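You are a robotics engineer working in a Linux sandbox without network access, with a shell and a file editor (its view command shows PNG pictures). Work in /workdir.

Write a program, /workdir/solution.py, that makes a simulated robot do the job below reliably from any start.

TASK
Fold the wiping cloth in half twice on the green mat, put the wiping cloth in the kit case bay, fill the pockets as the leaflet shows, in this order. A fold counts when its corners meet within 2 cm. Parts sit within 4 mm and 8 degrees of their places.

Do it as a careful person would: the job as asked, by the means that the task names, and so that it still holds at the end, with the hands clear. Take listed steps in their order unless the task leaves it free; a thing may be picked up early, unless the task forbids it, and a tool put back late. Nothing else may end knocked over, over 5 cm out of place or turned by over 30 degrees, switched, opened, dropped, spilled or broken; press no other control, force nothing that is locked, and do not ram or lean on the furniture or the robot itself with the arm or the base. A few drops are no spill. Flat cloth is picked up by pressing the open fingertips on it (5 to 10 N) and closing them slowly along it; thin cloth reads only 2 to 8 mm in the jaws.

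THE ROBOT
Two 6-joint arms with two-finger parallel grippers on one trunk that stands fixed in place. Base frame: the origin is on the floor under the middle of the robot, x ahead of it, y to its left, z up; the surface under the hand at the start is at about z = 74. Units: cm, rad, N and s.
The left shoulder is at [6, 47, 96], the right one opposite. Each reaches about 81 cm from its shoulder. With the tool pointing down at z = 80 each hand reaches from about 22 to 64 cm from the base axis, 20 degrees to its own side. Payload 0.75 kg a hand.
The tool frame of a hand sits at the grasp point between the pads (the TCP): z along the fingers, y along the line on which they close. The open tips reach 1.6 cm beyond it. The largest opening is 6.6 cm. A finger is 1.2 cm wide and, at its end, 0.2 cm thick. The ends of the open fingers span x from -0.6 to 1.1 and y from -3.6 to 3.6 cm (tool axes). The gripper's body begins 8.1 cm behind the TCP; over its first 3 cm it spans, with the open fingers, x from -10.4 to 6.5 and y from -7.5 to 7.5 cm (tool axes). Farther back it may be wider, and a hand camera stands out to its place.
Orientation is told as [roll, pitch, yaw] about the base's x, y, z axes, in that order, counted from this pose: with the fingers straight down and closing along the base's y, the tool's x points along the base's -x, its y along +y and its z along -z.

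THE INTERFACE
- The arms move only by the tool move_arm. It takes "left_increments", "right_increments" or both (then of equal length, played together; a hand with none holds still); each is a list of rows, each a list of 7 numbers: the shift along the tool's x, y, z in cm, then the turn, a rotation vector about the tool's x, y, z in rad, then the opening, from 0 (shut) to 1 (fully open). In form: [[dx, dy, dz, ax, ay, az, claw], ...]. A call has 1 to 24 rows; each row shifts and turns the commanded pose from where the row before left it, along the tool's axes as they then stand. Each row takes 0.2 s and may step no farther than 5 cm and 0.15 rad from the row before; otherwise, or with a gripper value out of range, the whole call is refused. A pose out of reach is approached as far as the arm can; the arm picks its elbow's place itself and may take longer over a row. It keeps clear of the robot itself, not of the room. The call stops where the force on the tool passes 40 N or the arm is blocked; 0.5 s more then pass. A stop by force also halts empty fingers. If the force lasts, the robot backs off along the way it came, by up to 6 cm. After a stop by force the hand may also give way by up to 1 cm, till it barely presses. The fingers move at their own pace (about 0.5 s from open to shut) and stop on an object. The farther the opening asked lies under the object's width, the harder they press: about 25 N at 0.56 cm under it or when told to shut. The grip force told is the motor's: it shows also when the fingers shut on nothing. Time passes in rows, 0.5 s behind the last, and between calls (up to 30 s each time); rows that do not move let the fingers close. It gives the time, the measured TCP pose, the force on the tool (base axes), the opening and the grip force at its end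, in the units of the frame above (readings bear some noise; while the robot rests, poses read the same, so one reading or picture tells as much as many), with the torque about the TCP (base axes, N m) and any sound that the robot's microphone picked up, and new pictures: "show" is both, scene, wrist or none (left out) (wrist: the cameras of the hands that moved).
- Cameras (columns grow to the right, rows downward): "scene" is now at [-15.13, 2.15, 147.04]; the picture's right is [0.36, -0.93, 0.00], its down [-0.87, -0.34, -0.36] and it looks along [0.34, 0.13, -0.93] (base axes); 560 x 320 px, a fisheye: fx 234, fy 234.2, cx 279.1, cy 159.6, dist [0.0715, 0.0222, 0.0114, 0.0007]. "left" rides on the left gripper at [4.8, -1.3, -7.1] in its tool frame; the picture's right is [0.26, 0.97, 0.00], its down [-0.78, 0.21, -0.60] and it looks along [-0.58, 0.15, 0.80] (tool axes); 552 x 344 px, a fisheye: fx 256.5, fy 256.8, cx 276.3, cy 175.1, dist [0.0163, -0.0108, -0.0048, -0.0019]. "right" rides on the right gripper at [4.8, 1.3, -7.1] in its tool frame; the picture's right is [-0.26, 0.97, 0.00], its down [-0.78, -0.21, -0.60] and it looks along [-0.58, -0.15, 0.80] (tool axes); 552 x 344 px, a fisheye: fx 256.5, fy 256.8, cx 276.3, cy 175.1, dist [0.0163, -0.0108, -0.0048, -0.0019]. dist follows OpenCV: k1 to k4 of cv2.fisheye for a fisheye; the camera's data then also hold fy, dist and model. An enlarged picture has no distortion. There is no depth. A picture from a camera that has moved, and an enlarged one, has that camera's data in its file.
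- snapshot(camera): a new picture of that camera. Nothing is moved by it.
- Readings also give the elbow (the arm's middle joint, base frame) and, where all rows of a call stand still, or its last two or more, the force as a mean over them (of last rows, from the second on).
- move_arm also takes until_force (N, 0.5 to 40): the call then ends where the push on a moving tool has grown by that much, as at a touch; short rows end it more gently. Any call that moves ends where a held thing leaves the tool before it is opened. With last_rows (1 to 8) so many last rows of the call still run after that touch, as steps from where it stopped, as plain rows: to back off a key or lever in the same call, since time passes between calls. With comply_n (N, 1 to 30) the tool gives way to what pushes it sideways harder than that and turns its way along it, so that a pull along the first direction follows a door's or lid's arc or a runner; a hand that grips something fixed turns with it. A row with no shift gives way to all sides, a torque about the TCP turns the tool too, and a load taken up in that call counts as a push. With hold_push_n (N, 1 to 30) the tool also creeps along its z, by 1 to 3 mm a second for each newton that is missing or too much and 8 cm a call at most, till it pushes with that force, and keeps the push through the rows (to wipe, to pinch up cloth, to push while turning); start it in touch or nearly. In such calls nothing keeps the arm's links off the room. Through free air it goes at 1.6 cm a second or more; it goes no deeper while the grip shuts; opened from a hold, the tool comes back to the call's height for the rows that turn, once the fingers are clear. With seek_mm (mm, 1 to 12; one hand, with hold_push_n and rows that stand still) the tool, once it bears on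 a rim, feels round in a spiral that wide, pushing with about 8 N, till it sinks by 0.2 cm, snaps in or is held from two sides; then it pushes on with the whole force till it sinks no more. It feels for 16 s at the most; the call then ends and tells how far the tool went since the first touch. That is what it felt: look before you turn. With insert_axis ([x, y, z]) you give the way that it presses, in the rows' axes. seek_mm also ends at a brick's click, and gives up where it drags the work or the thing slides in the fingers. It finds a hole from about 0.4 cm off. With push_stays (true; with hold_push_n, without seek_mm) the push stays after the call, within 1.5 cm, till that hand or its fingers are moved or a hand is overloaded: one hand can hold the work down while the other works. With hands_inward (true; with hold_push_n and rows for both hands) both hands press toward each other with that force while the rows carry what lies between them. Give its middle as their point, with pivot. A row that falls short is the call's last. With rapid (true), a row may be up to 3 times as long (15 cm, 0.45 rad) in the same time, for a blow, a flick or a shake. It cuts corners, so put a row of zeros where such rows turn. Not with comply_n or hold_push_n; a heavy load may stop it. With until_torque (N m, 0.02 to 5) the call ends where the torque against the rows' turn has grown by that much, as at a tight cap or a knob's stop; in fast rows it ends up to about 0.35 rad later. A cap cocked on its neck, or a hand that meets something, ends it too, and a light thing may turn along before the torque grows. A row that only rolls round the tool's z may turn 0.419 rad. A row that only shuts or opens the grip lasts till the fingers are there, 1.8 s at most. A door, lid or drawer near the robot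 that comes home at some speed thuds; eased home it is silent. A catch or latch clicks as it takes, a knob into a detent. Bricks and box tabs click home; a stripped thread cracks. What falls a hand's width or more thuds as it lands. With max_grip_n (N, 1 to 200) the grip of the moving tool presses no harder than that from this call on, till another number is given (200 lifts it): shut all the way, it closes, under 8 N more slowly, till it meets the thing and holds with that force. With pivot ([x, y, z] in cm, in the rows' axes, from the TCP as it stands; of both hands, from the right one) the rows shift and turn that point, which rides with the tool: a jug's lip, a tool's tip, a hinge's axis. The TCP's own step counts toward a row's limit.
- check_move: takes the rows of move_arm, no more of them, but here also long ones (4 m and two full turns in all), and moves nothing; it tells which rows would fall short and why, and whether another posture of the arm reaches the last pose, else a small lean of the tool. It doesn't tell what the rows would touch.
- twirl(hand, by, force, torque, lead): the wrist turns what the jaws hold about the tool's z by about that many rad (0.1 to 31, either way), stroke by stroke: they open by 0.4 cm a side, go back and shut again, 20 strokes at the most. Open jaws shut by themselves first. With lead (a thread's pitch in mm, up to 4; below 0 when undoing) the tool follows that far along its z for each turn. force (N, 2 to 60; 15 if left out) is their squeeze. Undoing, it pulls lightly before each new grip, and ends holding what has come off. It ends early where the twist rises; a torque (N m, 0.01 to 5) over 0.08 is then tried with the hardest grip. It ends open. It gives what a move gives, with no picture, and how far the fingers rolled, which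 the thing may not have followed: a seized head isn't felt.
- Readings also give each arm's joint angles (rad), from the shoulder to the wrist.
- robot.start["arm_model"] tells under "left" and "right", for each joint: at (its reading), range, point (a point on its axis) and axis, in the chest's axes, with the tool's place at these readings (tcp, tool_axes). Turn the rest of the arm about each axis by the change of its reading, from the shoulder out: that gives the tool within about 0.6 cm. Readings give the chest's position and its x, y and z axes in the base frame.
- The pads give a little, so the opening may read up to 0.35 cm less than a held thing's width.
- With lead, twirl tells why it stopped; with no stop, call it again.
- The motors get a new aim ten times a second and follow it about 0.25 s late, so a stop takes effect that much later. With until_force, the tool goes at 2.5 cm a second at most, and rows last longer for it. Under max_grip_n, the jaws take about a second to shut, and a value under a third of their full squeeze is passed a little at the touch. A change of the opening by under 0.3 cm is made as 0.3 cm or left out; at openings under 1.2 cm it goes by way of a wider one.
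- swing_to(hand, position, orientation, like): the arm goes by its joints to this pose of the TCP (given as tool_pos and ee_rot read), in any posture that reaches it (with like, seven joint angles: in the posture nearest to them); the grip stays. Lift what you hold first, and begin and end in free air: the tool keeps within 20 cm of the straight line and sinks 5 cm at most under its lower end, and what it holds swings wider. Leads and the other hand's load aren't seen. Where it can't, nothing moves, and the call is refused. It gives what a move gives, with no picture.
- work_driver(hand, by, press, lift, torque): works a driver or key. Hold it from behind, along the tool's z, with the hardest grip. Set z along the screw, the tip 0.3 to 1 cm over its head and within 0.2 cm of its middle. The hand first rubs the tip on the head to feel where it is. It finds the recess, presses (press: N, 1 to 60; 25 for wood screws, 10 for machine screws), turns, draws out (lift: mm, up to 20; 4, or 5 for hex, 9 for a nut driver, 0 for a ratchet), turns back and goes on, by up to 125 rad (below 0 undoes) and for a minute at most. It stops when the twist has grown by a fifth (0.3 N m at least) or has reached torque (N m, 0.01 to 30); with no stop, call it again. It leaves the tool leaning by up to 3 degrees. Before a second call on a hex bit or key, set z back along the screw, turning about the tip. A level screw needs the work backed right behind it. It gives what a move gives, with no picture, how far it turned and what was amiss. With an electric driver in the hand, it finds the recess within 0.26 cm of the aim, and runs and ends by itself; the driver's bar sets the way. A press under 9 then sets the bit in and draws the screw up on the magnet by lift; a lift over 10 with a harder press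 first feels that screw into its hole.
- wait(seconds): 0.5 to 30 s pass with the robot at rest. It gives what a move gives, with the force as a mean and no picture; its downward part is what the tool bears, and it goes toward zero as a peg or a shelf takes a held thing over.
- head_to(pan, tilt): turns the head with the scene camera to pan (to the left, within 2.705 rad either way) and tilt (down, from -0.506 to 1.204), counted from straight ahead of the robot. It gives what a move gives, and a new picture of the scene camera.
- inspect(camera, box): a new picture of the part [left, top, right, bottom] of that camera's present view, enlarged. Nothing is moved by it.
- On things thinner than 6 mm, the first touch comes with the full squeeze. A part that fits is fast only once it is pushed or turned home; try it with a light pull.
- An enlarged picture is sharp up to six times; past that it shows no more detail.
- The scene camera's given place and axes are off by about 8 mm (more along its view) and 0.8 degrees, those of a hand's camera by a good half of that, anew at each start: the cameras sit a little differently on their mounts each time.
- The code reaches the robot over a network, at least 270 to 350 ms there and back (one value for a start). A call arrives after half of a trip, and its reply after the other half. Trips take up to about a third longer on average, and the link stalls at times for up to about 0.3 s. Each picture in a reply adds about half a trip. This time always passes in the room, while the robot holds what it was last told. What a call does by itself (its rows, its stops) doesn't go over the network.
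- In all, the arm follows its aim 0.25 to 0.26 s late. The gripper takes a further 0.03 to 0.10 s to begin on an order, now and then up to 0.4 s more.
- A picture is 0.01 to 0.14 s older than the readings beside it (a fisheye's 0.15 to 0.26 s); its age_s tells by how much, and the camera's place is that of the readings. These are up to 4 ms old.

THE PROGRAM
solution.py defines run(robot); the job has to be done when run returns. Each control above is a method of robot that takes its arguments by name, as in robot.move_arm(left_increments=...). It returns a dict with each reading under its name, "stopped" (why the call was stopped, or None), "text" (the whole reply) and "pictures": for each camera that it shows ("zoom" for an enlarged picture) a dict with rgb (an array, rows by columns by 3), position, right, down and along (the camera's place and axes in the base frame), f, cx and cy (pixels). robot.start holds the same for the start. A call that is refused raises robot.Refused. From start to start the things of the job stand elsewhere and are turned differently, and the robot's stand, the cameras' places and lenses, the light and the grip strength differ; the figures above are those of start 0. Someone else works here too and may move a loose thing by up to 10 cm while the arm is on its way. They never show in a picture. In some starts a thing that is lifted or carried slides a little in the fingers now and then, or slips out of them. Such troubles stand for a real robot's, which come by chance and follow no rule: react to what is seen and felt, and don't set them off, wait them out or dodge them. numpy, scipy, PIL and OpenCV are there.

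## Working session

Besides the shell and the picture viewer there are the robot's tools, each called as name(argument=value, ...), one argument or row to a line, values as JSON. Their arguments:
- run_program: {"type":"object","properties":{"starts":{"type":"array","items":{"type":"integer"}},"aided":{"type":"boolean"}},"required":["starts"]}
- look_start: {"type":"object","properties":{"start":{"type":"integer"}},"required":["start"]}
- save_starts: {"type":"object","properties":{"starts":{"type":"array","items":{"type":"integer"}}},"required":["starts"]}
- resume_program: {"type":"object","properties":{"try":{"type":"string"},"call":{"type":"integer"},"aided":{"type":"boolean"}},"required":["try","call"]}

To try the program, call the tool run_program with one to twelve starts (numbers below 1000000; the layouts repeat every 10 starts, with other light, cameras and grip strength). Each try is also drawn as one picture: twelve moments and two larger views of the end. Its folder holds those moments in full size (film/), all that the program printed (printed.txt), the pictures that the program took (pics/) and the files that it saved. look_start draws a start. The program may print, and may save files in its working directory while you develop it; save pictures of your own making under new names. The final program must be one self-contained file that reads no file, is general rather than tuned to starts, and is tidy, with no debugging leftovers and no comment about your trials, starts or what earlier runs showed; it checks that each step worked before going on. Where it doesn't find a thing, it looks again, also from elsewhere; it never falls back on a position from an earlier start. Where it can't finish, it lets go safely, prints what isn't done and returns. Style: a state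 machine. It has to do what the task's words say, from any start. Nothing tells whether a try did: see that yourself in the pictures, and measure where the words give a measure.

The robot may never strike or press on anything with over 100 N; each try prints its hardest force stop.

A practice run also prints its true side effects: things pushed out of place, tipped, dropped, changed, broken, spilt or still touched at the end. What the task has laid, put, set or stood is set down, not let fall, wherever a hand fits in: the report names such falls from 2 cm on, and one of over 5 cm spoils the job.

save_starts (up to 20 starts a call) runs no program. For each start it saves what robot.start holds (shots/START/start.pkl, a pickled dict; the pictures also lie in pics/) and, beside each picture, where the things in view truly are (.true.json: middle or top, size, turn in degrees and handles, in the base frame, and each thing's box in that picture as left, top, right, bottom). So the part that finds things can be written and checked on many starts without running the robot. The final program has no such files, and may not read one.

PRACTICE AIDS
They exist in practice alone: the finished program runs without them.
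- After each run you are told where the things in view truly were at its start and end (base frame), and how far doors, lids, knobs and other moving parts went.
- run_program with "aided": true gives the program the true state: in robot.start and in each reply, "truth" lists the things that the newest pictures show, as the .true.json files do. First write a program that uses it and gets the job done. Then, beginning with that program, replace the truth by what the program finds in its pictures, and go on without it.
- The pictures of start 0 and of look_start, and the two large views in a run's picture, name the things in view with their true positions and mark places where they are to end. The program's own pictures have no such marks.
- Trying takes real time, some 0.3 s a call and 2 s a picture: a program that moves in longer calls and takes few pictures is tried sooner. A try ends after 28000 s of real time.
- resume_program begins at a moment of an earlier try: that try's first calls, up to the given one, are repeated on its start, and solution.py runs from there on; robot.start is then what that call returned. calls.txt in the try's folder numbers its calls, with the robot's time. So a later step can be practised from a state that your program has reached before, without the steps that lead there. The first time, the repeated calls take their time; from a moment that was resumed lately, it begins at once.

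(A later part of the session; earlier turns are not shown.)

run_program(
  starts=[200,211,222,203,214,225,206,217,228,239],
  aided=true,
)

```text
start 200: the program ran to its end; ended at 479 s after 253 calls; force stops 0; side effects: none; picture: runs/045_start200/film.png
truly, at the start (base frame, cm): wiping cloth middle [48.6, 9.9, 74.1], its own corners [[30.6, 25.4, 74.1], [33.3, -6.9, 74.1], [65.5, -4.9, 74.1], [62.9, 27.3, 74.1]], 100% lying open; green mat top [48.5, 10.0, 74.0], turned -90.0 degrees; kit case bay top [52.5, -25.7, 74.4], turned 86.0 degrees; kit case middle [46.6, -25.3, 76.0], turned 86.0 degrees; air duster can middle [72.6, 31.2, 78.8], turned -16.0 degrees; swab tube middle [32.3, 37.9, 78.2], turned -21.0 degrees; solvent bottle middle [58.7, 54.8, 78.2], turned -72.0 degrees; grease stick middle [49.1, 57.6, 77.7], turned 135.0 degrees; wipes box middle [37.7, 56.0, 76.9], turned -66.0 degrees; ferrule cleaner middle [59.5, 42.1, 78.0], turned 2.0 degrees; eye loupe middle [31.7, 58.3, 76.5], turned 137.0 degrees; dust cap pot middle [51.2, 33.6, 76.5], turned 147.0 degrees
truly, at the end (base frame, cm): wiping cloth middle [48.5, 9.9, 74.1], its own corners [[30.6, 25.4, 74.1], [33.2, -6.9, 74.1], [65.4, -4.9, 74.1], [62.9, 27.3, 74.1]], 100% lying open; green mat top [48.5, 10.0, 74.0], turned -90.0 degrees; kit case bay top [53.3, -25.4, 74.4], turned 85.0 degrees; kit case middle [47.5, -24.9, 76.0], turned 85.0 degrees; air duster can middle [34.4, -32.8, 80.0], turned -57.0 degrees; swab tube middle [35.0, -26.6, 79.4], turned -48.0 degrees; solvent bottle middle [35.5, -20.6, 79.4], turned -129.0 degrees; grease stick middle [29.6, -2.0, 75.4], turned 106.0 degrees; wipes box middle [36.2, 5.3, 75.5],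 turned 128.0 degrees; ferrule cleaner middle [59.5, 42.1, 78.0], turned 2.0 degrees; eye loupe middle [31.7, 58.3, 76.5], turned 137.0 degrees; dust cap pot middle [51.2, 33.6, 76.5], turned 147.0 degrees; leaflet middle [77.6, -9.1, 87.3], turned -85.0 degrees
^^^^^^^^^^
  File "solution.py", line 282, in play
    reply = self.call("move_arm", **increments, **options)
  File "solution.py", line 264, in call
    reply = getattr(self.robot, name)(**arguments)
  File "solution.py", line 1433, in f
    t = time.time(); r = getattr(s._r, name)(**kw); s._upd(r)
                         ~~~~~~~~~~~~~~~~~~~^^^^^^
           ~~~~~~~~~~~~^^
Refused: 1.087878787878788 is not a number from 0 to 1

start 211: the program ran to its end; ended at 886 s after 432 calls; force stops 0; side effects: none; picture: runs/045_start211/film.png
truly, at the start (base frame, cm): wiping cloth middle [48.6, -0.1, 74.1], its own corners [[30.6, 15.3, 74.1], [33.2, -16.9, 74.1], [65.5, -14.9, 74.1], [62.9, 17.3, 74.1]], 100% lying open; green mat top [48.5, 0.0, 74.0], turned -90.0 degrees; kit case bay top [41.4, -34.6, 74.4], turned -110.0 degrees; kit case middle [46.9, -36.6, 76.0], turned -110.0 degrees; air duster can middle [58.2, 45.7, 78.8], turned 67.0 degrees; swab tube middle [27.6, 26.1, 78.2], turned 11.0 degrees; solvent bottle middle [38.5, 38.1, 78.2], turned -166.0 degrees; grease stick middle [49.1, 36.4, 77.7], turned -159.0 degrees; wipes box middle [48.0, 29.0, 76.9], turned 17.0 degrees; ferrule cleaner middle [68.4, 27.1, 78.0], turned -70.0 degrees; eye loupe middle [55.3, 38.1, 76.5], turned -148.0 degrees; dust cap pot middle [63.0, 27.1, 76.5], turned -57.0 degrees
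truly, at the end (base frame, cm): wiping cloth middle [48.6, -0.1, 74.1], its own corners [[30.6, 15.1, 74.1], [33.3, -16.9, 74.1], [65.5, -14.9, 74.1], [62.9, 17.3, 74.1]], 100% lying open; green mat top [48.5, 0.0, 74.0], turned -90.0 degrees; kit case bay top [43.2, -35.3, 74.4], turned -110.0 degrees; kit case middle [48.7, -37.3, 76.0], turned -110.0 degrees; air duster can middle [63.5, -33.0, 80.0], turned -20.0 degrees; swab tube middle [61.4, -38.9, 79.4], turned 9.0 degrees; solvent bottle middle [59.4, -44.5, 79.4], turned 169.0 degrees; grease stick middle [57.3, -50.2, 78.9], turned 168.0 degrees; wipes box middle [58.4, -31.2, 78.1], turned -110.0 degrees; ferrule cleaner middle [56.3, -37.1, 79.2], turned -174.0 degrees; eye loupe middle [54.2, -42.7, 77.7], turned 106.0 degrees; dust cap pot middle [58.0, 24.1, 76.5], turned -55.0 degrees; black coax jumper middle [34.1, -59.0, 74.3]; black coax plug middle [42.7, -61.4, 74.7], turned 85.0 degrees; black coax plug middle [42.7, -56.6, 74.7], turned 86.0 degrees; yellow coax plug middle [50.3, -61.4, 74.7], turned -91.0 degrees
['ok', 'seek', 'seek', 'seek', 'seek', 'seek', 'ok', 'noL']

start 222: the program ran to its end; ended at 386 s after 177 calls; force stops 1, the hardest at 40 N; side effects: none; picture: runs/045_start222/film.png
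truly, at the start (base frame, cm): wiping cloth middle [46.5, 2.5, 74.1], its own corners [[28.0, 17.2, 74.1], [31.8, -14.9, 74.1], [63.9, -11.7, 74.1], [60.1, 20.4, 74.1]], 100% lying open; green mat top [48.5, 0.0, 74.0], turned -90.0 degrees; kit case bay top [45.9, -32.8, 74.4], turned -87.0 degrees; kit case middle [51.8, -32.4, 76.0], turned -87.0 degrees; air duster can middle [33.8, 42.9, 78.8], turned 108.0 degrees; swab tube middle [44.9, 26.8, 78.2], turned 20.0 degrees; solvent bottle middle [50.8, 31.5, 78.2], turned 27.0 degrees; grease stick middle [67.7, 42.3, 77.7], turned 81.0 degrees; wipes box middle [47.7, 41.3, 76.9], turned -134.0 degrees; ferrule cleaner middle [68.7, 27.5, 78.0], turned 110.0 degrees; eye loupe middle [54.2, 44.1, 76.5], turned -32.0 degrees; dust cap pot middle [31.2, 31.9, 76.5], turned -146.0 degrees
truly, at the end (base frame, cm): wiping cloth middle [46.4, 2.6, 74.1], its own corners [[27.9, 17.3, 74.1], [31.6, -14.6, 74.1], [63.8, -11.7, 74.1], [60.1, 20.4, 74.1]], 100% lying open; green mat top [48.5, 0.0, 74.0], turned -90.0 degrees; kit case bay top [46.1, -32.1, 74.4], turned -87.0 degrees; kit case middle [52.0, -31.8, 76.0], turned -87.0 degrees; air duster can middle [63.9, -22.2, 80.0], turned 24.0 degrees; swab tube middle [35.7, 7.0, 75.3], turned 14.0 degrees; solvent bottle middle [38.5, -6.5, 75.7], turned 29.0 degrees; grease stick middle [67.7, 42.3, 77.7], turned 81.0 degrees; wipes box middle [47.7, 41.3, 76.9], turned -134.0 degrees; ferrule cleaner middle [68.7, 27.5, 78.0], turned 110.0 degrees; eye loupe middle [54.2, 44.1, 76.5], turned -32.0 degrees; dust cap pot middle [35.5, 0.1, 75.8], turned 171.0 degrees; black coax jumper middle [34.1, -59.0, 74.3]; black coax plug middle [42.7, -61.4, 74.7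], turned 85.0 degrees; black coax plug middle [42.7, -56.6, 74.7], turned 86.0 degrees; yellow coax plug middle [50.3, -61.4, 74.7], turned -91.0 degrees
['seek', 'noR', 'noR', 'noplan', 'noplan', 'noplan', 'noplan', 'noR']

start 203: the program ran to its end; ended at 373 s after 169 calls; force stops 0; side effects: none; picture: runs/045_start203/film.png
truly, at the start (base frame, cm): wiping cloth middle [39.8, 6.1, 74.1], its own corners [[24.3, 23.9, 74.1], [22.4, -8.4, 74.1], [54.5, -10.9, 74.1], [56.5, 21.3, 74.1]], 100% lying open; green mat top [43.5, 5.0, 74.0], turned -90.0 degrees; kit case bay top [40.2, -36.2, 74.4], turned -89.0 degrees; kit case middle [46.1, -36.2, 76.0], turned -89.0 degrees; air duster can middle [51.9, 37.9, 78.8], turned -20.0 degrees; swab tube middle [30.0, 34.2, 78.2], turned 108.0 degrees; solvent bottle middle [65.4, 30.3, 78.2], turned 106.0 degrees; grease stick middle [59.5, 32.1, 77.7], turned -95.0 degrees; wipes box middle [35.9, 50.6, 76.9], turned -119.0 degrees; ferrule cleaner middle [23.8, 36.1, 78.0], turned 35.0 degrees; eye loupe middle [42.4, 40.3, 76.5], turned 45.0 degrees; dust cap pot middle [68.0, 43.3, 76.5], turned 7.0 degrees
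truly, at the end (base frame, cm): wiping cloth middle [40.0, 6.1, 74.1], its own corners [[24.3, 23.7, 74.1], [22.6, -8.4, 74.1], [54.6, -10.9, 74.1], [56.6, 21.4, 74.1]], 100% lying open; green mat top [43.5, 5.0, 74.0], turned -90.0 degrees; kit case bay top [40.5, -36.0, 74.4], turned -90.0 degrees; kit case middle [46.4, -36.1, 76.0], turned -90.0 degrees; air duster can middle [58.9, -27.0, 80.0], turned 16.0 degrees; swab tube middle [37.8, 3.2, 75.3], turned -85.0 degrees; solvent bottle middle [27.6, 0.3, 75.7], turned 95.0 degrees; grease stick middle [59.5, 32.1, 77.7], turned -95.0 degrees; wipes box middle [34.7, -2.8, 75.5], turned -176.0 degrees; ferrule cleaner middle [23.8, 36.1, 78.0], turned 35.0 degrees; eye loupe middle [42.4, 40.3, 76.5], turned 45.0 degrees; dust cap pot middle [68.0, 43.3, 76.5], turned 7.0 degrees; leaflet middle [75.2, -14.9, 87.3], turned -94.0 degrees
^^^^^^^^^
  File "solution.py", line 282, in play
    reply = self.call("move_arm", **increments, **options)
  File "solution.py", line 264, in call
    reply = getattr(self.robot, name)(**arguments)
  File "solution.py", line 1433, in f
    t = time.time(); r = getattr(s._r, name)(**kw); s._upd(r)
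                         ~~~~~~~~~~~~~~~~~~~^^^^^^
           ~~~~~~~~~~~~^^
Refused: 1.0848484848484847 is not a number from 0 to 1

start 214: the program ran to its end; ended at 1000 s after 475 calls; force stops 0; side effects: none; picture: runs/045_start214/film.png
truly, at the start (base frame, cm): wiping cloth middle [47.5, 5.6, 74.1], its own corners [[28.5, 19.8, 74.1], [33.4, -12.2, 74.1], [65.4, -8.0, 74.4], [60.6, 24.0, 74.1]], 100% lying open; green mat top [43.5, 5.0, 74.0], turned -90.0 degrees; kit case bay top [45.4, -33.8, 74.4], turned 98.0 degrees; kit case middle [39.6, -34.6, 76.0], turned 98.0 degrees; air duster can middle [30.9, 41.7, 78.8], turned 116.0 degrees; swab tube middle [68.7, 23.4, 78.2], turned -51.0 degrees; solvent bottle middle [59.3, 37.6, 78.2], turned 132.0 degrees; grease stick middle [23.5, 36.2, 77.7], turned 58.0 degrees; wipes box middle [29.0, 33.7, 76.9], turned -106.0 degrees; ferrule cleaner middle [35.6, 28.7, 78.0], turned -95.0 degrees; eye loupe middle [44.8, 30.7, 76.5], turned 34.0 degrees; dust cap pot middle [52.9, 41.4, 76.5], turned 78.0 degrees
truly, at the end (base frame, cm): wiping cloth middle [47.9, 4.7, 74.1], its own corners [[28.0, 16.9, 74.1], [35.8, -13.9, 74.1], [65.4, -8.0, 74.4], [59.7, 23.8, 74.1]], 100% lying open; green mat top [43.5, 5.0, 74.0], turned -90.0 degrees; kit case bay top [48.9, -35.9, 74.4], turned 94.0 degrees; kit case middle [43.0, -36.3, 76.0], turned 94.0 degrees; air duster can middle [31.2, -46.2, 80.0], turned -44.0 degrees; swab tube middle [30.9, -40.0, 79.4], turned -51.0 degrees; solvent bottle middle [30.4, -34.0, 79.4], turned 124.0 degrees; grease stick middle [30.0, -27.9, 78.9], turned 27.0 degrees; wipes box middle [36.7, -45.7, 78.1], turned 94.0 degrees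; ferrule cleaner middle [36.2, -39.7, 79.2], turned 179.0 degrees; eye loupe middle [35.8, -33.7, 77.7], turned -58.0 degrees; dust cap pot middle [35.4, -27.6, 77.7], turned -17.0 degrees; black coax jumper middle [29.1, -54.0, 74.3]; black coax plug middle [37.7, -56.4, 74.7], turned 85.0 degrees; black coax plug middle [37.7, -51.6, 74.7], turned 86.0 degrees; yellow coax plug middle [45.3, -56.4, 74.7], turned -91.0 degrees
['seek', 'seek', 'seek', 'seek', 'seek', 'seek', 'seek', 'seek']

start 225: the program ran to its end; ended at 906 s after 475 calls; force stops 0; side effects: none; picture: runs/045_start225/film.png
truly, at the start (base frame, cm): wiping cloth middle [51.0, 3.8, 74.1], its own corners [[34.1, 20.3, 74.1], [34.7, -12.0, 74.1], [67.0, -12.0, 74.1], [66.4, 20.3, 74.1]], 100% lying open; green mat top [48.5, 0.0, 74.0], turned -90.0 degrees; kit case bay top [45.5, -30.7, 74.4], turned -175.0 degrees; kit case middle [46.0, -36.5, 76.0], turned -175.0 degrees; air duster can middle [63.5, 35.6, 78.8], turned 47.0 degrees; swab tube middle [46.2, 27.2, 78.2], turned -122.0 degrees; solvent bottle middle [68.9, 28.1, 78.2], turned 156.0 degrees; grease stick middle [70.5, 36.7, 77.7], turned -84.0 degrees; wipes box middle [50.7, 36.4, 76.9], turned 174.0 degrees; ferrule cleaner middle [32.7, 40.3, 78.0], turned -67.0 degrees; eye loupe middle [73.7, 21.3, 76.5], turned -116.0 degrees; dust cap pot middle [35.1, 29.7, 76.5], turned 148.0 degrees
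truly, at the end (base frame, cm): wiping cloth middle [51.0, 3.8, 74.1], its own corners [[34.1, 20.2, 74.1], [34.7, -12.0, 74.1], [67.0, -12.0, 74.1], [66.4, 20.3, 74.1]], 100% lying open; green mat top [48.5, 0.0, 74.0], turned -90.0 degrees; kit case bay top [47.4, -30.3, 74.4], turned -176.0 degrees; kit case middle [47.9, -36.2, 76.0], turned -176.0 degrees; air duster can middle [57.9, -47.8, 80.0], turned -110.0 degrees; swab tube middle [51.7, -48.4, 79.4], turned 167.0 degrees; solvent bottle middle [45.7, -48.8, 79.4], turned 47.0 degrees; grease stick middle [39.6, -49.2, 78.9], turned 158.0 degrees; wipes box middle [57.4, -42.4, 78.1], turned 4.0 degrees; ferrule cleaner middle [51.3, -42.9, 79.2], turned 117.0 degrees; eye loupe middle [45.1, -43.4, 77.7], turned 89.0 degrees; dust cap pot middle [39.3, -43.9, 77.7], turned -29.0 degrees; black coax jumper middle [34.1, -59.0, 74.3]; black coax plug middle [42.7, -61.4, 74.7], turned 85.0 degrees; black coax plug middle [42.7, -56.6, 74.7], turned 86.0 degrees; yellow coax plug middle [50.3, -61.4, 74.7], turned -91.0 degrees
['seek', 'ok', 'ok', 'seek', 'seek', 'seek', 'seek', 'seek']

start 206: the program ran to its end; ended at 349 s after 166 calls; force stops 1, the hardest at 40 N; side effects: none; picture: runs/045_start206/film.png
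truly, at the start (base frame, cm): wiping cloth middle [43.2, 8.7, 74.1], its own corners [[24.7, 23.4, 74.1], [28.5, -8.7, 74.1], [60.6, -5.5, 74.1], [56.8, 26.6, 74.1]], 100% lying open; green mat top [43.5, 5.0, 74.0], turned -90.0 degrees; kit case bay top [38.0, -32.7, 74.4], turned -91.0 degrees; kit case middle [43.9, -32.9, 76.0], turned -91.0 degrees; air duster can middle [29.5, 54.3, 78.8], turned -9.0 degrees; swab tube middle [46.2, 38.1, 78.2], turned -157.0 degrees; solvent bottle middle [63.3, 42.7, 78.2], turned -18.0 degrees; grease stick middle [50.5, 29.3, 77.7], turned -138.0 degrees; wipes box middle [54.2, 36.0, 76.9], turned -44.0 degrees; ferrule cleaner middle [27.6, 42.9, 78.0], turned -79.0 degrees; eye loupe middle [36.3, 33.0, 76.5], turned 168.0 degrees; dust cap pot middle [27.9, 32.9, 76.5], turned 120.0 degrees; leaflet middle [72.6, -17.7, 87.3], turned -90.0 degrees
truly, at the end (base frame, cm): wiping cloth middle [43.1, 8.7, 74.1], its own corners [[24.7, 23.4, 74.1], [28.5, -8.5, 74.1], [60.5, -5.5, 74.1], [56.8, 26.6, 74.1]], 100% lying open; green mat top [43.5, 5.0, 74.0], turned -90.0 degrees; kit case bay top [38.0, -32.7, 74.4], turned -91.0 degrees; kit case middle [43.9, -32.8, 76.0], turned -91.0 degrees; air duster can middle [56.5, -24.0, 80.0], turned -87.0 degrees; swab tube middle [37.4, -2.0, 75.3], turned 30.0 degrees; solvent bottle middle [42.4, -10.2, 75.7], turned -148.0 degrees; grease stick middle [50.5, 29.3, 77.7], turned -138.0 degrees; wipes box middle [31.5, -1.5, 75.5], turned 115.0 degrees; ferrule cleaner middle [27.6, 42.9, 78.0], turned -79.0 degrees; eye loupe middle [36.3, 33.0, 76.5], turned 168.0 degrees; dust cap pot middle [27.9, 32.9, 76.5], turned 120.0 degrees; leaflet middle [72.6,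 -17.7, 87.3], turned -90.0 degrees
^^^^^^^^^
  File "solution.py", line 282, in play
    reply = self.call("move_arm", **increments, **options)
  File "solution.py", line 264, in call
    reply = getattr(self.robot, name)(**arguments)
  File "solution.py", line 1433, in f
    t = time.time(); r = getattr(s._r, name)(**kw); s._upd(r)
                         ~~~~~~~~~~~~~~~~~~~^^^^^^
           ~~~~~~~~~~~~^^
Refused: 1.0893939393939394 is not a number from 0 to 1

start 217: the program ran to its end; ended at 803 s after 419 calls; force stops 0; side effects: none; picture: runs/045_start217/film.png
truly, at the start (base frame, cm): wiping cloth middle [43.6, 4.9, 74.1], its own corners [[25.6, 20.4, 74.1], [28.3, -11.9, 74.1], [60.5, -9.9, 74.1], [57.9, 22.3, 74.1]], 100% lying open; green mat top [43.5, 5.0, 74.0], turned -90.0 degrees; kit case bay top [32.6, -28.8, 74.4], turned -83.0 degrees; kit case middle [38.5, -28.1, 76.0], turned -83.0 degrees; air duster can middle [67.7, 31.7, 78.8], turned 178.0 degrees; swab tube middle [55.0, 39.2, 78.2], turned 94.0 degrees; solvent bottle middle [62.0, 41.6, 78.2], turned -97.0 degrees; grease stick middle [45.6, 43.5, 77.7], turned -135.0 degrees; wipes box middle [23.9, 32.2, 76.9], turned 119.0 degrees; ferrule cleaner middle [22.7, 38.9, 78.0], turned 66.0 degrees; eye loupe middle [36.2, 40.8, 76.5], turned 111.0 degrees; dust cap pot middle [40.3, 29.4, 76.5], turned 153.0 degrees; leaflet middle [71.1, -24.3, 87.3], turned -90.0 degrees
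truly, at the end (base frame, cm): wiping cloth middle [43.6, 4.9, 74.1], its own corners [[25.6, 20.3, 74.1], [28.2, -11.8, 74.1], [60.5, -9.9, 74.1], [57.9, 22.3, 74.1]], 100% lying open; green mat top [43.5, 5.0, 74.0], turned -90.0 degrees; kit case bay top [33.9, -28.6, 74.4], turned -82.0 degrees; kit case middle [39.7, -27.7, 76.0], turned -82.0 degrees; air duster can middle [50.8, -17.0, 80.0], turned 82.0 degrees; swab tube middle [51.7, -23.2, 79.4], turned 55.0 degrees; solvent bottle middle [52.6, -29.2, 79.4], turned -115.0 degrees; grease stick middle [53.4, -35.1, 78.9], turned -163.0 degrees; wipes box middle [23.9, 32.2, 76.9], turned 119.0 degrees; ferrule cleaner middle [46.3, -23.9, 79.2], turned -12.0 degrees; eye loupe middle [47.1, -29.9, 77.7], turned -11.0 degrees; dust cap pot middle [48.0, -35.8, 77.7], turned 68.0 degrees; black coax jumper middle [29.1, -54.0, 74.3]; black coax plug middle [37.7, -56.4, 74.7], turned 85.0 degrees; black coax plug middle [37.7, -51.6, 74.7], turned 86.0 degrees; yellow coax plug middle [45.3, -56.4, 74.7], turned -91.0 degrees
['ok', 'seek', 'seek', 'seek', 'noplan', 'ok', 'ok', 'ok']

start 228: the program ran to its end; ended at 464 s after 243 calls; force stops 2, the hardest at 42 N; side effects: none; picture: runs/045_start228/film.png
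truly, at the start (base frame, cm): wiping cloth middle [48.6, -0.1, 74.1], its own corners [[30.6, 15.3, 74.1], [33.2, -16.9, 74.1], [65.5, -14.9, 74.1], [62.9, 17.3, 74.1]], 100% lying open; green mat top [48.5, 0.0, 74.0], turned -90.0 degrees; kit case bay top [41.8, -32.9, 74.4], turned -96.0 degrees; kit case middle [47.6, -33.5, 76.0], turned -96.0 degrees; air duster can middle [44.8, 29.6, 78.8], turned 157.0 degrees; swab tube middle [57.2, 37.9, 78.2], turned 38.0 degrees; solvent bottle middle [71.9, 23.8, 78.2], turned -29.0 degrees; grease stick middle [65.0, 27.0, 77.7], turned -102.0 degrees; wipes box middle [45.1, 46.9, 76.9], turned 16.0 degrees; ferrule cleaner middle [29.2, 33.0, 78.0], turned -178.0 degrees; eye loupe middle [36.5, 38.9, 76.5], turned -155.0 degrees; dust cap pot middle [30.0, 27.2, 76.5], turned 41.0 degrees
truly, at the end (base frame, cm): wiping cloth middle [48.5, -0.2, 74.1], its own corners [[30.5, 15.1, 74.1], [33.3, -16.9, 74.1], [65.5, -14.9, 74.1], [62.8, 17.3, 74.1]], 100% lying open; green mat top [48.5, 0.0, 74.0], turned -90.0 degrees; kit case bay top [41.9, -32.8, 74.4], turned -96.0 degrees; kit case middle [47.8, -33.4, 76.0], turned -96.0 degrees; air duster can middle [61.1, -25.7, 80.0], turned 111.0 degrees; swab tube middle [60.5, -32.0, 79.4], turned 12.0 degrees; solvent bottle middle [59.8, -37.9, 79.4], turned -14.0 degrees; grease stick middle [35.0, -1.8, 77.8], turned -141.0 degrees; wipes box middle [35.2, -2.1, 84.4], turned -32.0 degrees; ferrule cleaner middle [29.2, 33.0, 78.0], turned -178.0 degrees; eye loupe middle [36.5, 38.9, 76.5], turned -155.0 degrees; dust cap pot middle [30.0, 27.2, 76.5], turned 41.0 degrees; black coax jumper middle [34.1, -59.0, 74.3]; black coax plug middle [42.7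, -61.4, 74.7], turned 85.0 degrees; black coax plug middle [42.7, -56.6, 74.7], turned 86.0 degrees; yellow coax plug middle [50.3, -61.4, 74.7], turned -91.0 degrees
['ok', 'ok', 'ok', 'noR', 'noplanR']

start 239: the program ran to its end; ended at 849 s after 430 calls; force stops 0; side effects: none; picture: runs/045_start239/film.png
truly, at the start (base frame, cm): wiping cloth middle [44.6, -0.9, 74.1], its own corners [[30.2, 17.8, 74.1], [26.3, -14.3, 74.1], [58.3, -18.8, 74.1], [62.2, 13.3, 74.1]], 100% lying open; green mat top [48.5, 0.0, 74.0], turned -90.0 degrees; kit case bay top [42.7, -38.0, 74.4], turned -76.0 degrees; kit case middle [48.4, -36.5, 76.0], turned -76.0 degrees; air duster can middle [39.9, 27.9, 78.8], turned 179.0 degrees; swab tube middle [34.0, 39.7, 78.2], turned -139.0 degrees; solvent bottle middle [31.2, 33.3, 78.2], turned 16.0 degrees; grease stick middle [50.8, 37.9, 77.7], turned -91.0 degrees; wipes box middle [58.6, 46.1, 76.9], turned -178.0 degrees; ferrule cleaner middle [54.2, 30.2, 78.0], turned -49.0 degrees; eye loupe middle [75.4, 21.2, 76.5], turned -29.0 degrees; dust cap pot middle [40.5, 35.8, 76.5], turned -48.0 degrees
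truly, at the end (base frame, cm): wiping cloth middle [45.6, -1.7, 74.3], its own corners [[29.6, 13.1, 74.1], [27.4, -13.6, 74.1], [59.2, -18.9, 74.1], [61.9, 13.4, 74.1]], 95% lying open; green mat top [48.5, 0.0, 74.0], turned -90.0 degrees; kit case bay top [45.4, -36.8, 74.4], turned -79.0 degrees; kit case middle [51.2, -35.6, 76.0], turned -79.0 degrees; air duster can middle [61.7, -24.4, 80.0], turned 140.0 degrees; swab tube middle [62.9, -30.4, 79.4], turned 144.0 degrees; solvent bottle middle [63.9, -36.4, 79.4], turned 2.0 degrees; grease stick middle [65.1, -42.2, 78.9], turned -97.0 degrees; wipes box middle [56.2, -25.5, 78.1], turned 101.0 degrees; ferrule cleaner middle [57.6, -31.5, 79.2], turned -140.0 degrees; eye loupe middle [75.4, 21.2, 76.5], turned -29.0 degrees; dust cap pot middle [59.9, -43.4, 77.7], turned -126.0 degrees; black coax jumper middle [34.1, -59.0, 74.3]; black coax plug middle [42.7, -61.4, 74.7], turned 85.0 degrees; black coax plug middle [42.7, -56.6, 74.7], turned 86.0 degrees; yellow coax plug middle [50.3, -61.4, 74.7], turned -91.0 degrees
['seek', 'seek', 'seek', 'seek', 'seek', 'seek', 'noplan', 'seek']
```

```bash
cd /workdir; head -120 runs/045_start214/log.txt | cut -c1-220; grep -h wall runs/045_*/log.txt
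```

```text
mat [44.02  5.38 -0.23] 0.555 0.905 rise 0.03330229589410832 dq [-1.29 -0.4   0.81  4.59 -2.56  2.11] [-0.91  0.42 -1.18  3.2   0.51 -3.59]
case 1.0 [ 39.82 -34.12  74.  ] [39.6, -34.6, 76.0]
## 28 scene0 8 8
   seen [30.93 42.17 74.  ] [30.9, 41.7, 78.8] 0 [74.0, 83.6]
## 30 sight0 0.8 0.78 [ 0.47  0.04 -0.12]
   above [ 0.1   0.07 -6.33] [ 0.  -0.3 -0.2]
   top [-0.05 -0.13 -4.78] [ 0.1 -0.2  0. ]
   at [-0.03 -0.16  0.09] [0.4 0.2 0.4]
   settled [-0.03 -0.16  0.09] [0.4 0.2 0.4]
   gap 3.85 3.999999999995999 33.1 [-0.02 -0.09  0.17] [ 0.2  0.  -0.2]
## 37 held0 0.73 0.79 [-0.09  0.02  6.62] [-0.1   0.02 -0.01] [-0.17 -0.06  0.18]
## 39 held0 0.65 0.83 [-0.07  0.02  6.58] [ 0.01  0.   -0.03] [-0.1  -0.14  0.19]
   down 0.46 [33.9   0.11 74.48] [-0.04 -0.52] [-2.3  3.4  4.1]
## 51 sight0 0.77 0.66 [-0.54  0.14  0.22]
   above [-0.11 -0.11 -6.09] [ 0.4 -0.1 -0.4]
   top [-0.01  0.06 -4.81] [-0.2 -0.2  0.1]
   at [-0.01  0.04 -0.1 ] [-0.1  0.3 -0. ]
   settled [-0.01  0.04 -0.1 ] [-0.1  0.3 -0. ]
   gap 3.86 3.9999999999959996 33.1 [0.1  0.09 0.06] [-0.3  0.5  0. ]
   staged [33.2, -0.1, 78.9] 0 [74.1, 83.7]
## 58 held0 0.56 0.79 [-0.43 -0.12  6.79] [-0.28 -0.12  0.05] [ 0.14 -0.58 -0.76]
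## 60 case0 0.89 [ 0.64 -0.1   0.45] [-0.05  0.05 -0.05]
   4.5 [0.91 0.21 4.66] [0.  0.6 0. ]
   2.2 [ 0.49 -0.39  2.5 ] [-0.2  0.4  0.1]
## 63 held0 0.62 0.75 [-0.42 -0.13  6.81] [ 0.02 -0.01  0.02] [ 0.14  0.23 -0.76]
## 64 lookA0 0.64 [0.04 0.04 0.  ] [ 0.26 -0.01 -0.01] miss [ 0.45 -0.34  2.47] [0.2 0.1 0.9]
   1.4 [ 0.14 -0.08  1.45] [ 0.2 -0.1  0.1]
   0.9 [-0.02 -0.02  0.77] [ 0.3 -0.1  0.1]
   0.6 [-0.02  0.05  0.59] [ 0.2 -0.2  0.1]
## 68 held0 1 0.76 [-0.41 -0.11  6.8 ] [ 0.    0.02 -0.01] [-0.14 -0.03 -0.02]
## 69 lookB0 0.53 [-0.07 -0.08 -0.06] [ 0.19  0.01 -0.92] miss [ 0.08 -0.03  0.66] [ 0.3 -0.2  1. ]
   fine [ 0.09 -0.04  0.55] [0.1 0.1 1.1]
   fine [-0.06 -0.01  0.31] [0.2 0.1 1.1]
   fine [-0.07  0.02  0.28] [0.2 0.1 1. ]
   fine [-0.03  0.01  0.14] [0.2 0.1 1.1]
   0 [-0.02 -0.01 -0.02] [0.2 0.  1. ]
   push [-0.   -0.07 -0.29] [0.1 0.2 0.9] [0.5 0.9 0.9]
## 76 held0 0.58 0.8 [-0.43 -0.1   6.8 ] [-0.02  0.01 -0.  ] [-0.08 -0.18  0.66]
   stuck [ 0.01 -0.09 -0.29] [0.  0.4 0.2]
   seek ['t: 162.4', 'left_tool_pos: [26.18, 58.66, 103.33]', 'left_ee_rot: [-0.11, -0.003, 0.363]'] [-0.48  0.07 -2.36] [0.2 0.2 0.2]
   push [-0.49  0.08 -2.36] [0.3 0.4 0.2] [ 4.7 -0.1  9. ]
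## 79 held0 0.52 0.67 [-0.65 -0.03  6.79] [-0.22  0.07 -0.01] [-0.4  -1.7  -1.03]
   in [-0.42 -0.14 -2.36] [-0.1  2.1  1.2]
## 83 done0 [28.3, -45.7, 80.0] 0 [75.2, 84.8]
## 85 scene1 7 7
   seen [69.2  23.66 74.  ] [68.7, 23.4, 78.2] 0 [74.0, 82.4]
## 87 sight1 0.7 0.72 [0.27 0.11 0.06]
   above [-0.04 -0.02 -5.68] [-0.1 -0.4 -0. ]
   top [-0.06  0.01 -3.81] [ 0.1 -0.3 -0.1]
   at [-0.01  0.07 -0.07] [0.1 0.  0.1]
   settled [-0.01  0.07 -0.07] [0.1 0.  0.1]
   gap 2.24 2.3999999999976 32.8 [-0.05  0.   -0.08] [-0.  -0.   0.2]
## 94 held1 0.59 0.76 [ 2.93 -0.11  5.61] [-0.1  -0.11 -0.51] [ 6.56  0.7  10.59]
## 96 held1 0.54 0.78 [ 3.02 -0.07  5.78] [0.1  0.05 0.18] [ 3.67 -0.08  7.57]
   down 0.79 [33.86  0.1  74.79] [-0.06 -0.06] [-0.4  1.8  7.6]
## 107 sight1 0.85 0.82 [0.15 0.1  0.12]
   above [ 0.11  0.19 -5.02] [ 0.3  0.1 -0.4]
   top [-0.13 -0.02 -3.61] [-0.3  0.   0.2]
   at [-0.11 -0.11  0.  ] [-0.1  0.1  0.4]
   settled [-0.11 -0.11  0.  ] [-0.1  0.1  0.4]
   gap 2.25 2.3999999999975996 33.2 [ 0.   -0.09  0.28] [-0.   0.2  0.1]
   staged [33.8, -0.4, 78.3] 2 [74.1, 82.6]
## 114 held1 0.64 0.81 [-0.09  0.07  6.37] [-0.07  0.07 -0.15] [-1.17 -0.92  3.74]
## 116 case1 0.85 [-0.11 -0.44 -0.08] [-0.08  0.62  0.63]
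   4.5 [ 0.86 -0.01  4.59] [-0.2  0.2  0.1]
   2.2 [0.46 0.13 2.79] [-0.2  0.8 -0. ]
## 119 held1 0.67 0.78 [-0.06  0.06  6.34] [ 0.03 -0.   -0.03] [ 0.23 -0.06 -6.18]
## 120 lookA1 0.65 [-0.02  0.03  0.09] [-0.6  -0.53 -0.15] miss [0.37 0.1  2.73] [-0.8  0.5  6.3]
   1.4 [-0.03  0.08  1.47] [ 0.1 -0.4  0.3]
   0.9 [ 0.08 -0.15  0.89] [-0.1 -0.   0.3]
   0.6 [ 0.06 -0.03  0.57] [-0.  -0.   0.3]
## 124 held1 1 0.78 [-0.07  0.06  6.35] [-0.01  0.    0.01] [ 0.1  -0.12 -4.57]
## 125 lookB1 0.66 [ 0.    0.   -0.03] [ 0.13 -0.08  0.02] miss [ 0.07 -0.03  0.59] [ 0.1 -0.1  4.9]
   fine [0.03 0.05 0.44] [ 0.1 -0.1  4.7]
   fine [0.01 0.1  0.29] [ 0.1 -0.3  4.8]
   fine [-0.05  0.12  0.19] [ 0.2 -0.4  4.7]
   fine [-0.07  0.11  0.11] [ 0.1 -0.5  4.7]
   0 [-0.06  0.04  0.1 ] [ 0.1 -0.5  4.7]
   push [-0.03 -0.03  0.12] [ 0.2 -0.4  4.7] [-3.3 -1.4  2.7]
## 132 held1 0.64 0.76 [-0.07  0.05  6.36] [ 0.   -0.01  0.01] [0.03 0.22 2.89]
   stuck [-0.04 -0.04  0.11] [ 0.3 -0.3  1.8]
   !! 133 move_arm stopped in row 4 (right hand): it sank and bears again, or is held from two sides; the commanded pose is now the measured one []
   seek ['t: 273.7', 'left_tool_pos: [25.69, 58.78, 102.9]', 'left_ee_rot: [-0.117, 0.009, 0.372]'] [ 0.32 -0.03 -2.35] [ 0.2 -0.1  1.7]
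   push [ 0.31 -0.04 -2.35] [0.4 0.  1.5] [-2.8 -1.5  7.9]
## 135 held1 0.64 0.77 [-0.25 -0.01  6.34] [-0.19 -0.06 -0.02] [ 0.48 -1.56  1.  ]
   in [ 0.49 -0.12 -2.34] [-1.1  0.7  0.5]
## 139 done1 [27.7, -39.6, 79.4] 0 [75.2, 83.6]
## 141 scene2 6 6
   seen [59.69 38.   74.  ] [59.3, 37.6, 78.2] 0 [74.0, 82.4]
## 143 sight2 0.8 0.88 [ 0.35  0.   -0.13]
   above [ 0.05 -0.06 -6.04] [-0.2  0.3 -0.4]
   top [-0.19 -0.18 -4.54] [-0.1 -0.3  0.3]
   at [-0.01 -0.2   0.12] [ 0.1 -0.   0.5]
   settled [-0.01 -0.2   0.12] [ 0.1 -0.   0.5]
   gap 3.25 3.3999999999965995 32.6 [-0.02 -0.19  0.21] [ 0.1 -0.   0.3]
## 150 held2 0.7 0.92 [-0.03  0.01  5.53] [-0.06  0.01 -0.06] [-0.18 -0.05  0.41]
## 152 held2 0.66 0.85 [-0.02  0.01  5.53] [ 0.01 -0.01  0.  ] [0.07 0.1  0.36]
   down 0.41 [33.73 -0.26 74.28] [0.04 0.37] [ 0.2 -2.4  3.2]
## 164 sight2 0.83 0.75 [-0.42  0.12 -0.07]
   above [-0.01 -0.04 -6.15] [0.5 0.2 0.2]
   top [-0.05  0.18 -4.53] [-0.1 -0.2 -0.1]
   at [-0.11  0.16  0.01] [-0.  -0.2 -0.1]
   settled [-0.11  0.16  0.01] [-0.  -0.2 -0.1]
   gap 3.25 3.3999999999965995 33.0 [0.03 0.22 0.17] [-0.3 -0.  -0.6]
   staged [33.0, -0.4, 78.2] 0 [74.0, 82.4]
## 171 held2 0.67 0.88 [-0.26 -0.11  5.54] [-0.24 -0.11 -0.09] [ 0.31  0.06 -0.16]
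## 173 case2 0.89 [-0.02  0.04 -0.06] [0.11 0.78 0.12]
   4.5 [0.6  0.59 4.25] [ 0.  -0.1 -0.3]
   2.2 [ 0.8  -0.4   3.06] [-0.5  1.3 -0.1]
## 176 held2 0.83 0.92 [-0.26 -0.11  5.54] [ 0. -0.  0.] [-0.02 -0.    0.13]
## 177 lookA2 0.83 [-0.06  0.01  0.03] [-0.31 -0.34  0.03] miss [ 0.76 -0.48  3.03] [-0.8  1.  -0.2]
   1.4 [ 0.25 -0.01  1.47] [-0.4  0.   0.1]
   0.9 [-0.04 -0.03  0.87] [-0.3  0.   0. ]
   0.6 [-0.07  0.05  0.56] [-0.3  0.  -0. ]
## 181 held2 1 0.88 [-0.26 -0.12  5.54] [-0. -0.  0.] [ 0.   -0.01 -0.24]
## 182 lookB2 0.71 [ 0.06  0.03 -0.03] [-0.42  0.14 -0.35] miss [-0.1   0.12  0.58] [-0.7  0.2  0.6]
   fine [-0.13  0.21  0.36] [-0.6  0.   0.6]
   fine [-0.15  0.24  0.27] [-0.5 -0.2  0.6]
   fine [-0.02 -0.    0.2 ] [-0.5 -0.2  0.6]
   0 [0.02 0.03 0.12] [-0.4 -0.3  0.5]
wall 708.2373616695404
wall 569.7141630649567
wall 491.8771255016327
wall 1260.866417646408
wall 1392.1821420192719
wall 1100.5210423469543
wall 585.0162551403046
wall 1238.1223843097687
wall 662.5579812526703
wall 1219.4357380867004
```

```bash
cd /workdir; python3 - <<'E'
import re,glob
for d in sorted(glob.glob('runs/045_*')):
    L=open(d+'/log.txt').read().split('\n'); print(d)
    cur={}
    for l in L:
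        l=re.sub(r'\s+',' ',l).replace('[ ','[').replace(' ]',']')
        m=re.match(r'## \d+ lookB(\d) (\S+) (\[.*?\])',l)
        if m: cur=dict(k=m[1],ag=m[2],d=m[3]); 
        if l.startswith(' 0 '): cur['0']=l[3:].split(']')[0]
        if l.startswith(' push') and 'push' not in cur: cur['push']=l[6:]
        if l.startswith(' seek'): cur['seek']=l.split("']")[1].split(']')[0]
        if l.startswith(' in '): print('  ',cur['k'],cur['ag'],'0',cur['0'],'push',cur['push'],'seek',cur.get('seek'))
E
```

```text
runs/045_start200
   0 0.38 0 [-0.01 0. -0.05 push [-0.01 -0. -0.79] [0.4 -0.2 0.6] [0.1 -0.5 1.2] seek None
   1 0.62 0 [-0.02 0.04 0.03 push [0.04 -0.06 -0.22] [0.1 -0.5 0.1] [-1.6 0.2 5.8] seek  [0.12 -0.15 -2.62
   2 0.77 0 [-0.02 0.01 0.04 push [0.06 -0.02 -0.07] [0.2 -0.2 0.3] [-5.2 -3.1 4.2] seek  [0.6 -0.57 -2.39
runs/045_start203
   0 0.81 0 [-0.04 -0.08 -0.1 push [-0.03 0.05 -0.21] [0.2 -1.7 0.1] [1.9 0.9 4.9] seek  [0.24 0.61 -2.49
runs/045_start206
   0 0.93 0 [0.04 -0.07 -0.1 push [-0.02 0.08 -1.18] [-0.1 -0.2 -0.5] [1. 1.1 1.2] seek None
runs/045_start211
   0 0.91 0 [-0.01 0.03 0.06 push [-0.2 0.22 -0.94] [-0.1 0.5 0.1] [1. 1.7 1.8] seek None
   1 0.84 0 [0.03 -0.06 0.01 push [-0.22 0.17 -0.2] [-0.6 0.5 -1.2] [0.7 0.6 8.] seek  [-0.21 0.79 -2.6
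   2 0.72 0 [0.03 -0.03 0.09 push [-0.17 0.17 -0.2] [-0.2 -0.2 -0.6] [-1.5 0.2 6.6] seek  [0.82 -0.04 -2.42
   3 0.55 0 [-0.01 0.21 0.12 push [-0.05 0.41 -0.06] [-0.3 0.1 2.3] [-0.5 0. 8.5] seek  [-0.41 0.96 -2.48
   4 0.85 0 [-0.04 0.08 0.22 push [-0.03 0.09 0.23] [0.9 -0.5 0.4] [1.1 1.5 3.2] seek  [-0.06 -0.42 -1.97
   5 0.8 0 [0.02 0.04 0.31 push [0.19 -0.4 0.2] [0.4 -0.7 -0.1] [3.6 0.8 0.8] seek  [-0.87 0.09 -1.9
   6 0.66 0 [0.1 0. 0.01 push [0.01 -0.01 -1.01] [0.2 1.4 -2.] [-3.7 0.8 2.5] seek None
runs/045_start214
   0 0.53 0 [-0.02 -0.01 -0.02 push [-0. -0.07 -0.29] [0.1 0.2 0.9] [0.5 0.9 0.9] seek  [-0.48 0.07 -2.36
   1 0.66 0 [-0.06 0.04 0.1 push [-0.03 -0.03 0.12] [0.2 -0.4 4.7] [-3.3 -1.4 2.7] seek  [0.32 -0.03 -2.35
   2 0.71 0 [0.02 0.03 0.12 push [0.08 -0.11 0.] [-0.5 -0.2 0.5] [-2.5 -2.1 5.] seek  [0.52 -0.31 -2.44
   3 0.86 0 [-0.09 -0.11 0.06 push [-0.09 -0.11 0.05] [-0.2 -0.5 0.8] [1.3 1.6 5.8] seek  [0.57 -0.21 -2.42
   4 0.92 0 [-0.01 -0.04 0.01 push [-0.05 -0.05 -0.61] [0.1 -0.5 0.4] [0.4 0.9 2.2] seek  [-0.5 -0.85 -2.48
   5 0.81 0 [-0.04 0.01 -0.03 push [0.02 -0.21 -0.62] [0.1 -1.1 0.4] [-1.3 -0.1 3.3] seek  [-0.38 -0.94 -2.41
   6 0.82 0 [-0.11 -0.03 -0.01 push [-0.1 -0.08 -0.66] [-0.2 -0.1 -2.8] [0.9 1.8 2.] seek  [-0.58 -0.74 -2.41
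   7 0.75 0 [-0.01 0.1 0.03 push [0.04 -0.12 -0.54] [0.5 0.5 0.3] [-0.9 -1.7 2.9] seek  [-0.28 -1.27 -2.49
runs/045_start217
   0 0.98 0 [-0. 0.02 0.16 push [-0.16 0.22 -0.88] [0.3 -0.1 0.1] [1. 0.5 -0.1] seek None
   1 0.74 0 [-0.03 0.09 -0.07 push [-0.04 0.07 -0.06] [0.1 0.5 -1.6] [2.5 1.1 3.5] seek  [-0.43 0.1 -2.5
   2 0.69 0 [0.05 -0.02 0. push [0.04 0.09 0.02] [0.1 -0.1 -0.3] [-4.5 -1.8 3.9] seek  [-0.31 0.24 -2.4
   3 0.47 0 [-0.1 0.22 0.22 push [-0.15 0.54 -0.] [0.6 -0.4 -0.7] [-1.3 -1.1 8.3] seek  [-0.62 0.69 -2.45
   5 0.7 0 [-0.02 0.05 0.12 push [-0.1 0.19 -0.97] [0.3 -0.2 1.1] [-0.5 -0.3 2.4] seek None
   6 0.62 0 [0. 0.02 -0.02 push [-0.08 0.09 -1.07] [0.7 -0.7 3.2] [0.2 -0.4 1.] seek None
   7 0.66 0 [-0.08 -0.03 0.13 push [-0.07 -0.05 -0.82] [-0.1 0.1 -0.5] [-0.1 -1.1 2.1] seek None
runs/045_start222
   0 0.98 0 [0.01 0.06 0.08 push [-0.08 0.24 -0.16] [-0.2 -0.4 3.1] [0.2 0.7 1.7] seek  [-0.17 0.62 -2.25
runs/045_start225
   0 0.98 0 [-0.08 0.06 0.12 push [-0.28 0.07 -0.06] [-0.1 0.2 -0.2] [-3.7 -1.3 5.5] seek  [-0.36 0.13 -2.39
   1 0.9 0 [-0. 0.05 -0.01 push [-0.14 0.08 -0.98] [0.3 -0.2 0.3] [0.8 -0.3 1.9] seek None
   2 0.67 0 [0.05 -0.07 -0.09 push [-0.12 -0.02 -0.7] [-0.4 -0.8 -0.2] [-1.4 -0.8 1.] seek None
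   3 0.6 0 [0.03 0.02 0.08 push [-0.15 0.02 -0.55] [-1. -0.5 0.7] [-2.4 0.3 1.8] seek  [-0.19 0.07 -2.46
   4 0.88 0 [-0.06 0.02 0.18 push [-0.08 0.03 0.16] [0.5 -0.7 0.1] [-3.6 -0.2 4.7] seek  [0.46 0.47 -1.57
   5 0.79 0 [0.02 -0.08 0.09 push [-0.03 -0.06 0.08] [-1.1 -0.2 0.7] [-6.6 -1.8 4.8] seek  [-0.2 0.12 -2.26
   6 0.59 0 [-0.05 0.01 0.14 push [-0.03 0.02 0.13] [0.7 -0.2 -1.4] [-1.3 0.7 3.8] seek  [-0.01 0.16 -2.14
   7 0.76 0 [-0.03 0.04 0.09 push [-0.07 0.07 0.09] [-0.2 0.6 -0.1] [-6.2 -0.7 4.8] seek  [-0.47 0.21 -2.15
runs/045_start228
   0 0.93 0 [0.02 0.02 0.14 push [0.02 0.12 -1.55] [-0.6 -0.3 -0.] [2. 0.7 0.7] seek None
   1 0.77 0 [0.04 -0.02 -0.03 push [-0.02 0.2 -1.19] [0.1 0. -0.] [2.2 -0.4 1.3] seek None
   2 0.63 0 [-0.06 0.17 0.19 push [0.05 0.01 -0.92] [-0.6 0.5 -1.4] [-4.6 -1.3 0.9] seek None
runs/045_start239
   0 0.98 0 [0.01 0.02 0.11 push [-0.07 0.28 -0.08] [-0.1 -0. 0.3] [-0.8 -0.2 5.9] seek  [-0.92 0.79 -2.35
   1 0.88 0 [0. 0.03 -0.09 push [-0.01 0.02 -0.08] [-0.2 0.7 0.2] [4.7 0. 3.] seek  [-0.05 -0.39 -2.49
   2 0.74 0 [0.01 0. 0.06 push [0.08 0.3 0.06] [-0.2 0. -0.5] [-3.4 -0.4 7.] seek  [0.82 0.39 -2.32
   3 0.77 0 [0.03 0.13 0.28 push [0.12 0.45 0.02] [0. -0.3 0.1] [1.1 -0.9 8.] seek  [-0.44 0.21 -2.41
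   4 0.83 0 [0.01 0.3 0.32 push [0.03 0.19 0.35] [0.6 -0.9 1.6] [-0.5 0.5 2.6] seek  [-0.02 0.6 -2.05
   5 0.72 0 [0.04 0.05 0.09 push [-0. 0.16 0.06] [-0.7 -0.1 0.5] [-5.3 -0.3 6.2] seek  [-0.14 0.47 -2.29
   7 0.49 0 [-0.01 0.08 0.07 push [0.09 0.31 -0.12] [-2.1 -2.1 -1.] [1. -2. 7.] seek  [0.08 0.44 -1.67
```

```bash
cd /workdir; grep -hE "down|staged|sight|gap|!!" runs/045_start222/log.txt | cut -c1-200 | head -40; echo; grep -hE "down|staged|sight|gap|!!" runs/045_start228/log.txt | cut -c1-200 | tail -22;  echo; grep -hE "down|staged|sight|gap|!!|seen" runs/045_start211/log.txt | cut -c1-200 | tail -6
```

```text
## 30 sight0 0.76 0.78 [-0.26 -0.02  0.13]
   gap 3.86 3.9999999999959996 33.5 [ 0.09  0.04 -0.08] [-0.2  0.1 -0.5]
   down 0.16 [34.37 -0.05 74.14] [-0.18  0.19] [ 3.5 -4.   5. ]
## 51 sight0 0.74 0.64 [ 0.29 -0.12  0.29]
   gap 3.86 3.999999999996 33.4 [ 0.08 -0.1   0.14] [-0.2  0.   0.2]
   staged [34.5, -0.3, 78.9] 1 [74.0, 83.7]
## 89 sight1 0.8 0.9 [-0.52 -0.03  0.1 ]
   gap 2.24 2.3999999999975996 33.2 [0.11 0.03 0.04] [0.1 0.1 0.1]
   down 0.24 [34.26 -0.29 74.17] [-0.1   0.26] [-2.3  3.9  5.5]
## 110 sight1 0.71 0.48 [0.3  0.11 0.16]
   staged [34.4, -0.4, 78.3] 1 [74.1, 82.5]
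## 117 sight2 0.78 0.84 [-0.34 -0.04 -0.05]
   gap 3.24 3.3999999999965995 32.8 [-0.03 -0.01 -0.13] [ 0.1  0.  -0.1]
   !! 128 move_arm stopped in row 6 (left hand): the force on the tool passed its limit at 40 N (the readings are from after the stop); the commanded pose is now the measured one []
   down 5.39 [34.56 -0.43 79.32] [-0.79  1.74] [-1.6  2.9  7.3]
## 139 sight2 0.36 0.08 [-0.23  0.4  -0.26]
   staged [35.4, -1.3, 86.7] 4 [82.3, 91.0]
## 151 sight7 0.75 0.86 [-0.28 -0.04  0.1 ]
   gap 3.4 3.4999999999964992 32.7 [-0.14  0.04  0.12] [ 0.1  0.1 -0.1]
   down 2.22 [33.68  0.81 76.05] [ 0.92 -1.22] [ 4.9 -7.8  9.9]
## 172 sight7 0.33 0.26 [ 1.9  -2.08  0.  ]
   staged [35.5, 0.1, 75.8] 89 [73.3, 78.4]

## 82 sight1 0.74 0.84 [-0.43 -0.17  0.05]
   gap 2.24 2.3999999999975996 33.0 [-0.01 -0.02  0.09] [0.3 0.1 0.4]
   down 0.38 [34.04 -0.49 73.93] [-0.01  0.69] [ 0.  -3.3  6.9]
## 103 sight1 0.81 0.65 [-0.73 -0.23 -0.01]
   gap 2.24 2.3999999999975996 33.3 [ 0.15 -0.01  0.23] [-0.5  0.2  0.3]
   staged [32.9, -1.0, 78.3] 1 [74.1, 82.6]
## 140 sight2 0.8 0.66 [-0.12 -0.06  0.07]
   gap 3.26 3.3999999999965995 33.3 [-0.02  0.05  0.07] [-0.3 -0.   0. ]
   down 0.02 [33.66  0.13 74.01] [ 0.54 -0.4 ] [-1.6  1.8  4.1]
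## 161 sight2 0.7 0.54 [-0.34  0.04 -0.07]
   gap 3.26 3.3999999999965995 32.8 [-0.04 -0.08  0.01] [-0.2 -0.2 -0.3]
   staged [33.0, -0.1, 78.2] 2 [74.0, 82.5]
## 196 sight3 0.82 0.72 [-0.21 -0.1   0.06]
   gap 2.55 2.6999999999973 32.8 [-0.24  0.11  0.03] [ 0.  -0.6  0. ]
   down 0.06 [33.73  0.16 73.97] [-0.18  0.18] [-0.6 -0.6  4.9]
## 217 sight3 0.46 0.42 [0.52 0.29 0.98]
   staged [33.8, 0.0, 77.9] 0 [74.2, 81.6]
## 225 sight4 0.79 0.77 [-0.15 -0.16 -0.03]
   gap 4.18 4.3999999999956 33.1 [-0.03 -0.23  0.23] [ 0.1  0.2 -0. ]
   !! 236 move_arm stopped in row 4 (left hand): the force on the tool passed its limit at 40 N (the readings are from after the stop); the commanded pose is now the measured one []
   !! 237 move_arm stopped in row 23 (left hand): the force on the tool passed its limit at 42 N (the readings are from after the stop); the commanded pose is now the measured one []
   down 7.17 [35.45 -2.6  81.36] [-3.96  6.64] [-2.3  3.8  3.9]

## 387 sight6 0.78 0.71 [ 0.17 -0.16  0.22]
   gap 2.74 2.8999999999971005 32.8 [0.05 0.08 0.43] [ 0.   0.1 -0. ]
   staged [34.1, -0.4, 76.7] 1 [74.1, 79.2]
   seen [63.13 27.51 74.  ] [63.0, 27.1, 76.5] 0 [74.0, 79.0]
## 424 sight7 0.77 0.9 [-0.29  0.11  0.08]
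   gap 0.0 3.4999999999964997 17.0 [-0.12  0.11 -0.01] [-0.2 -0.3 -0.3]
```

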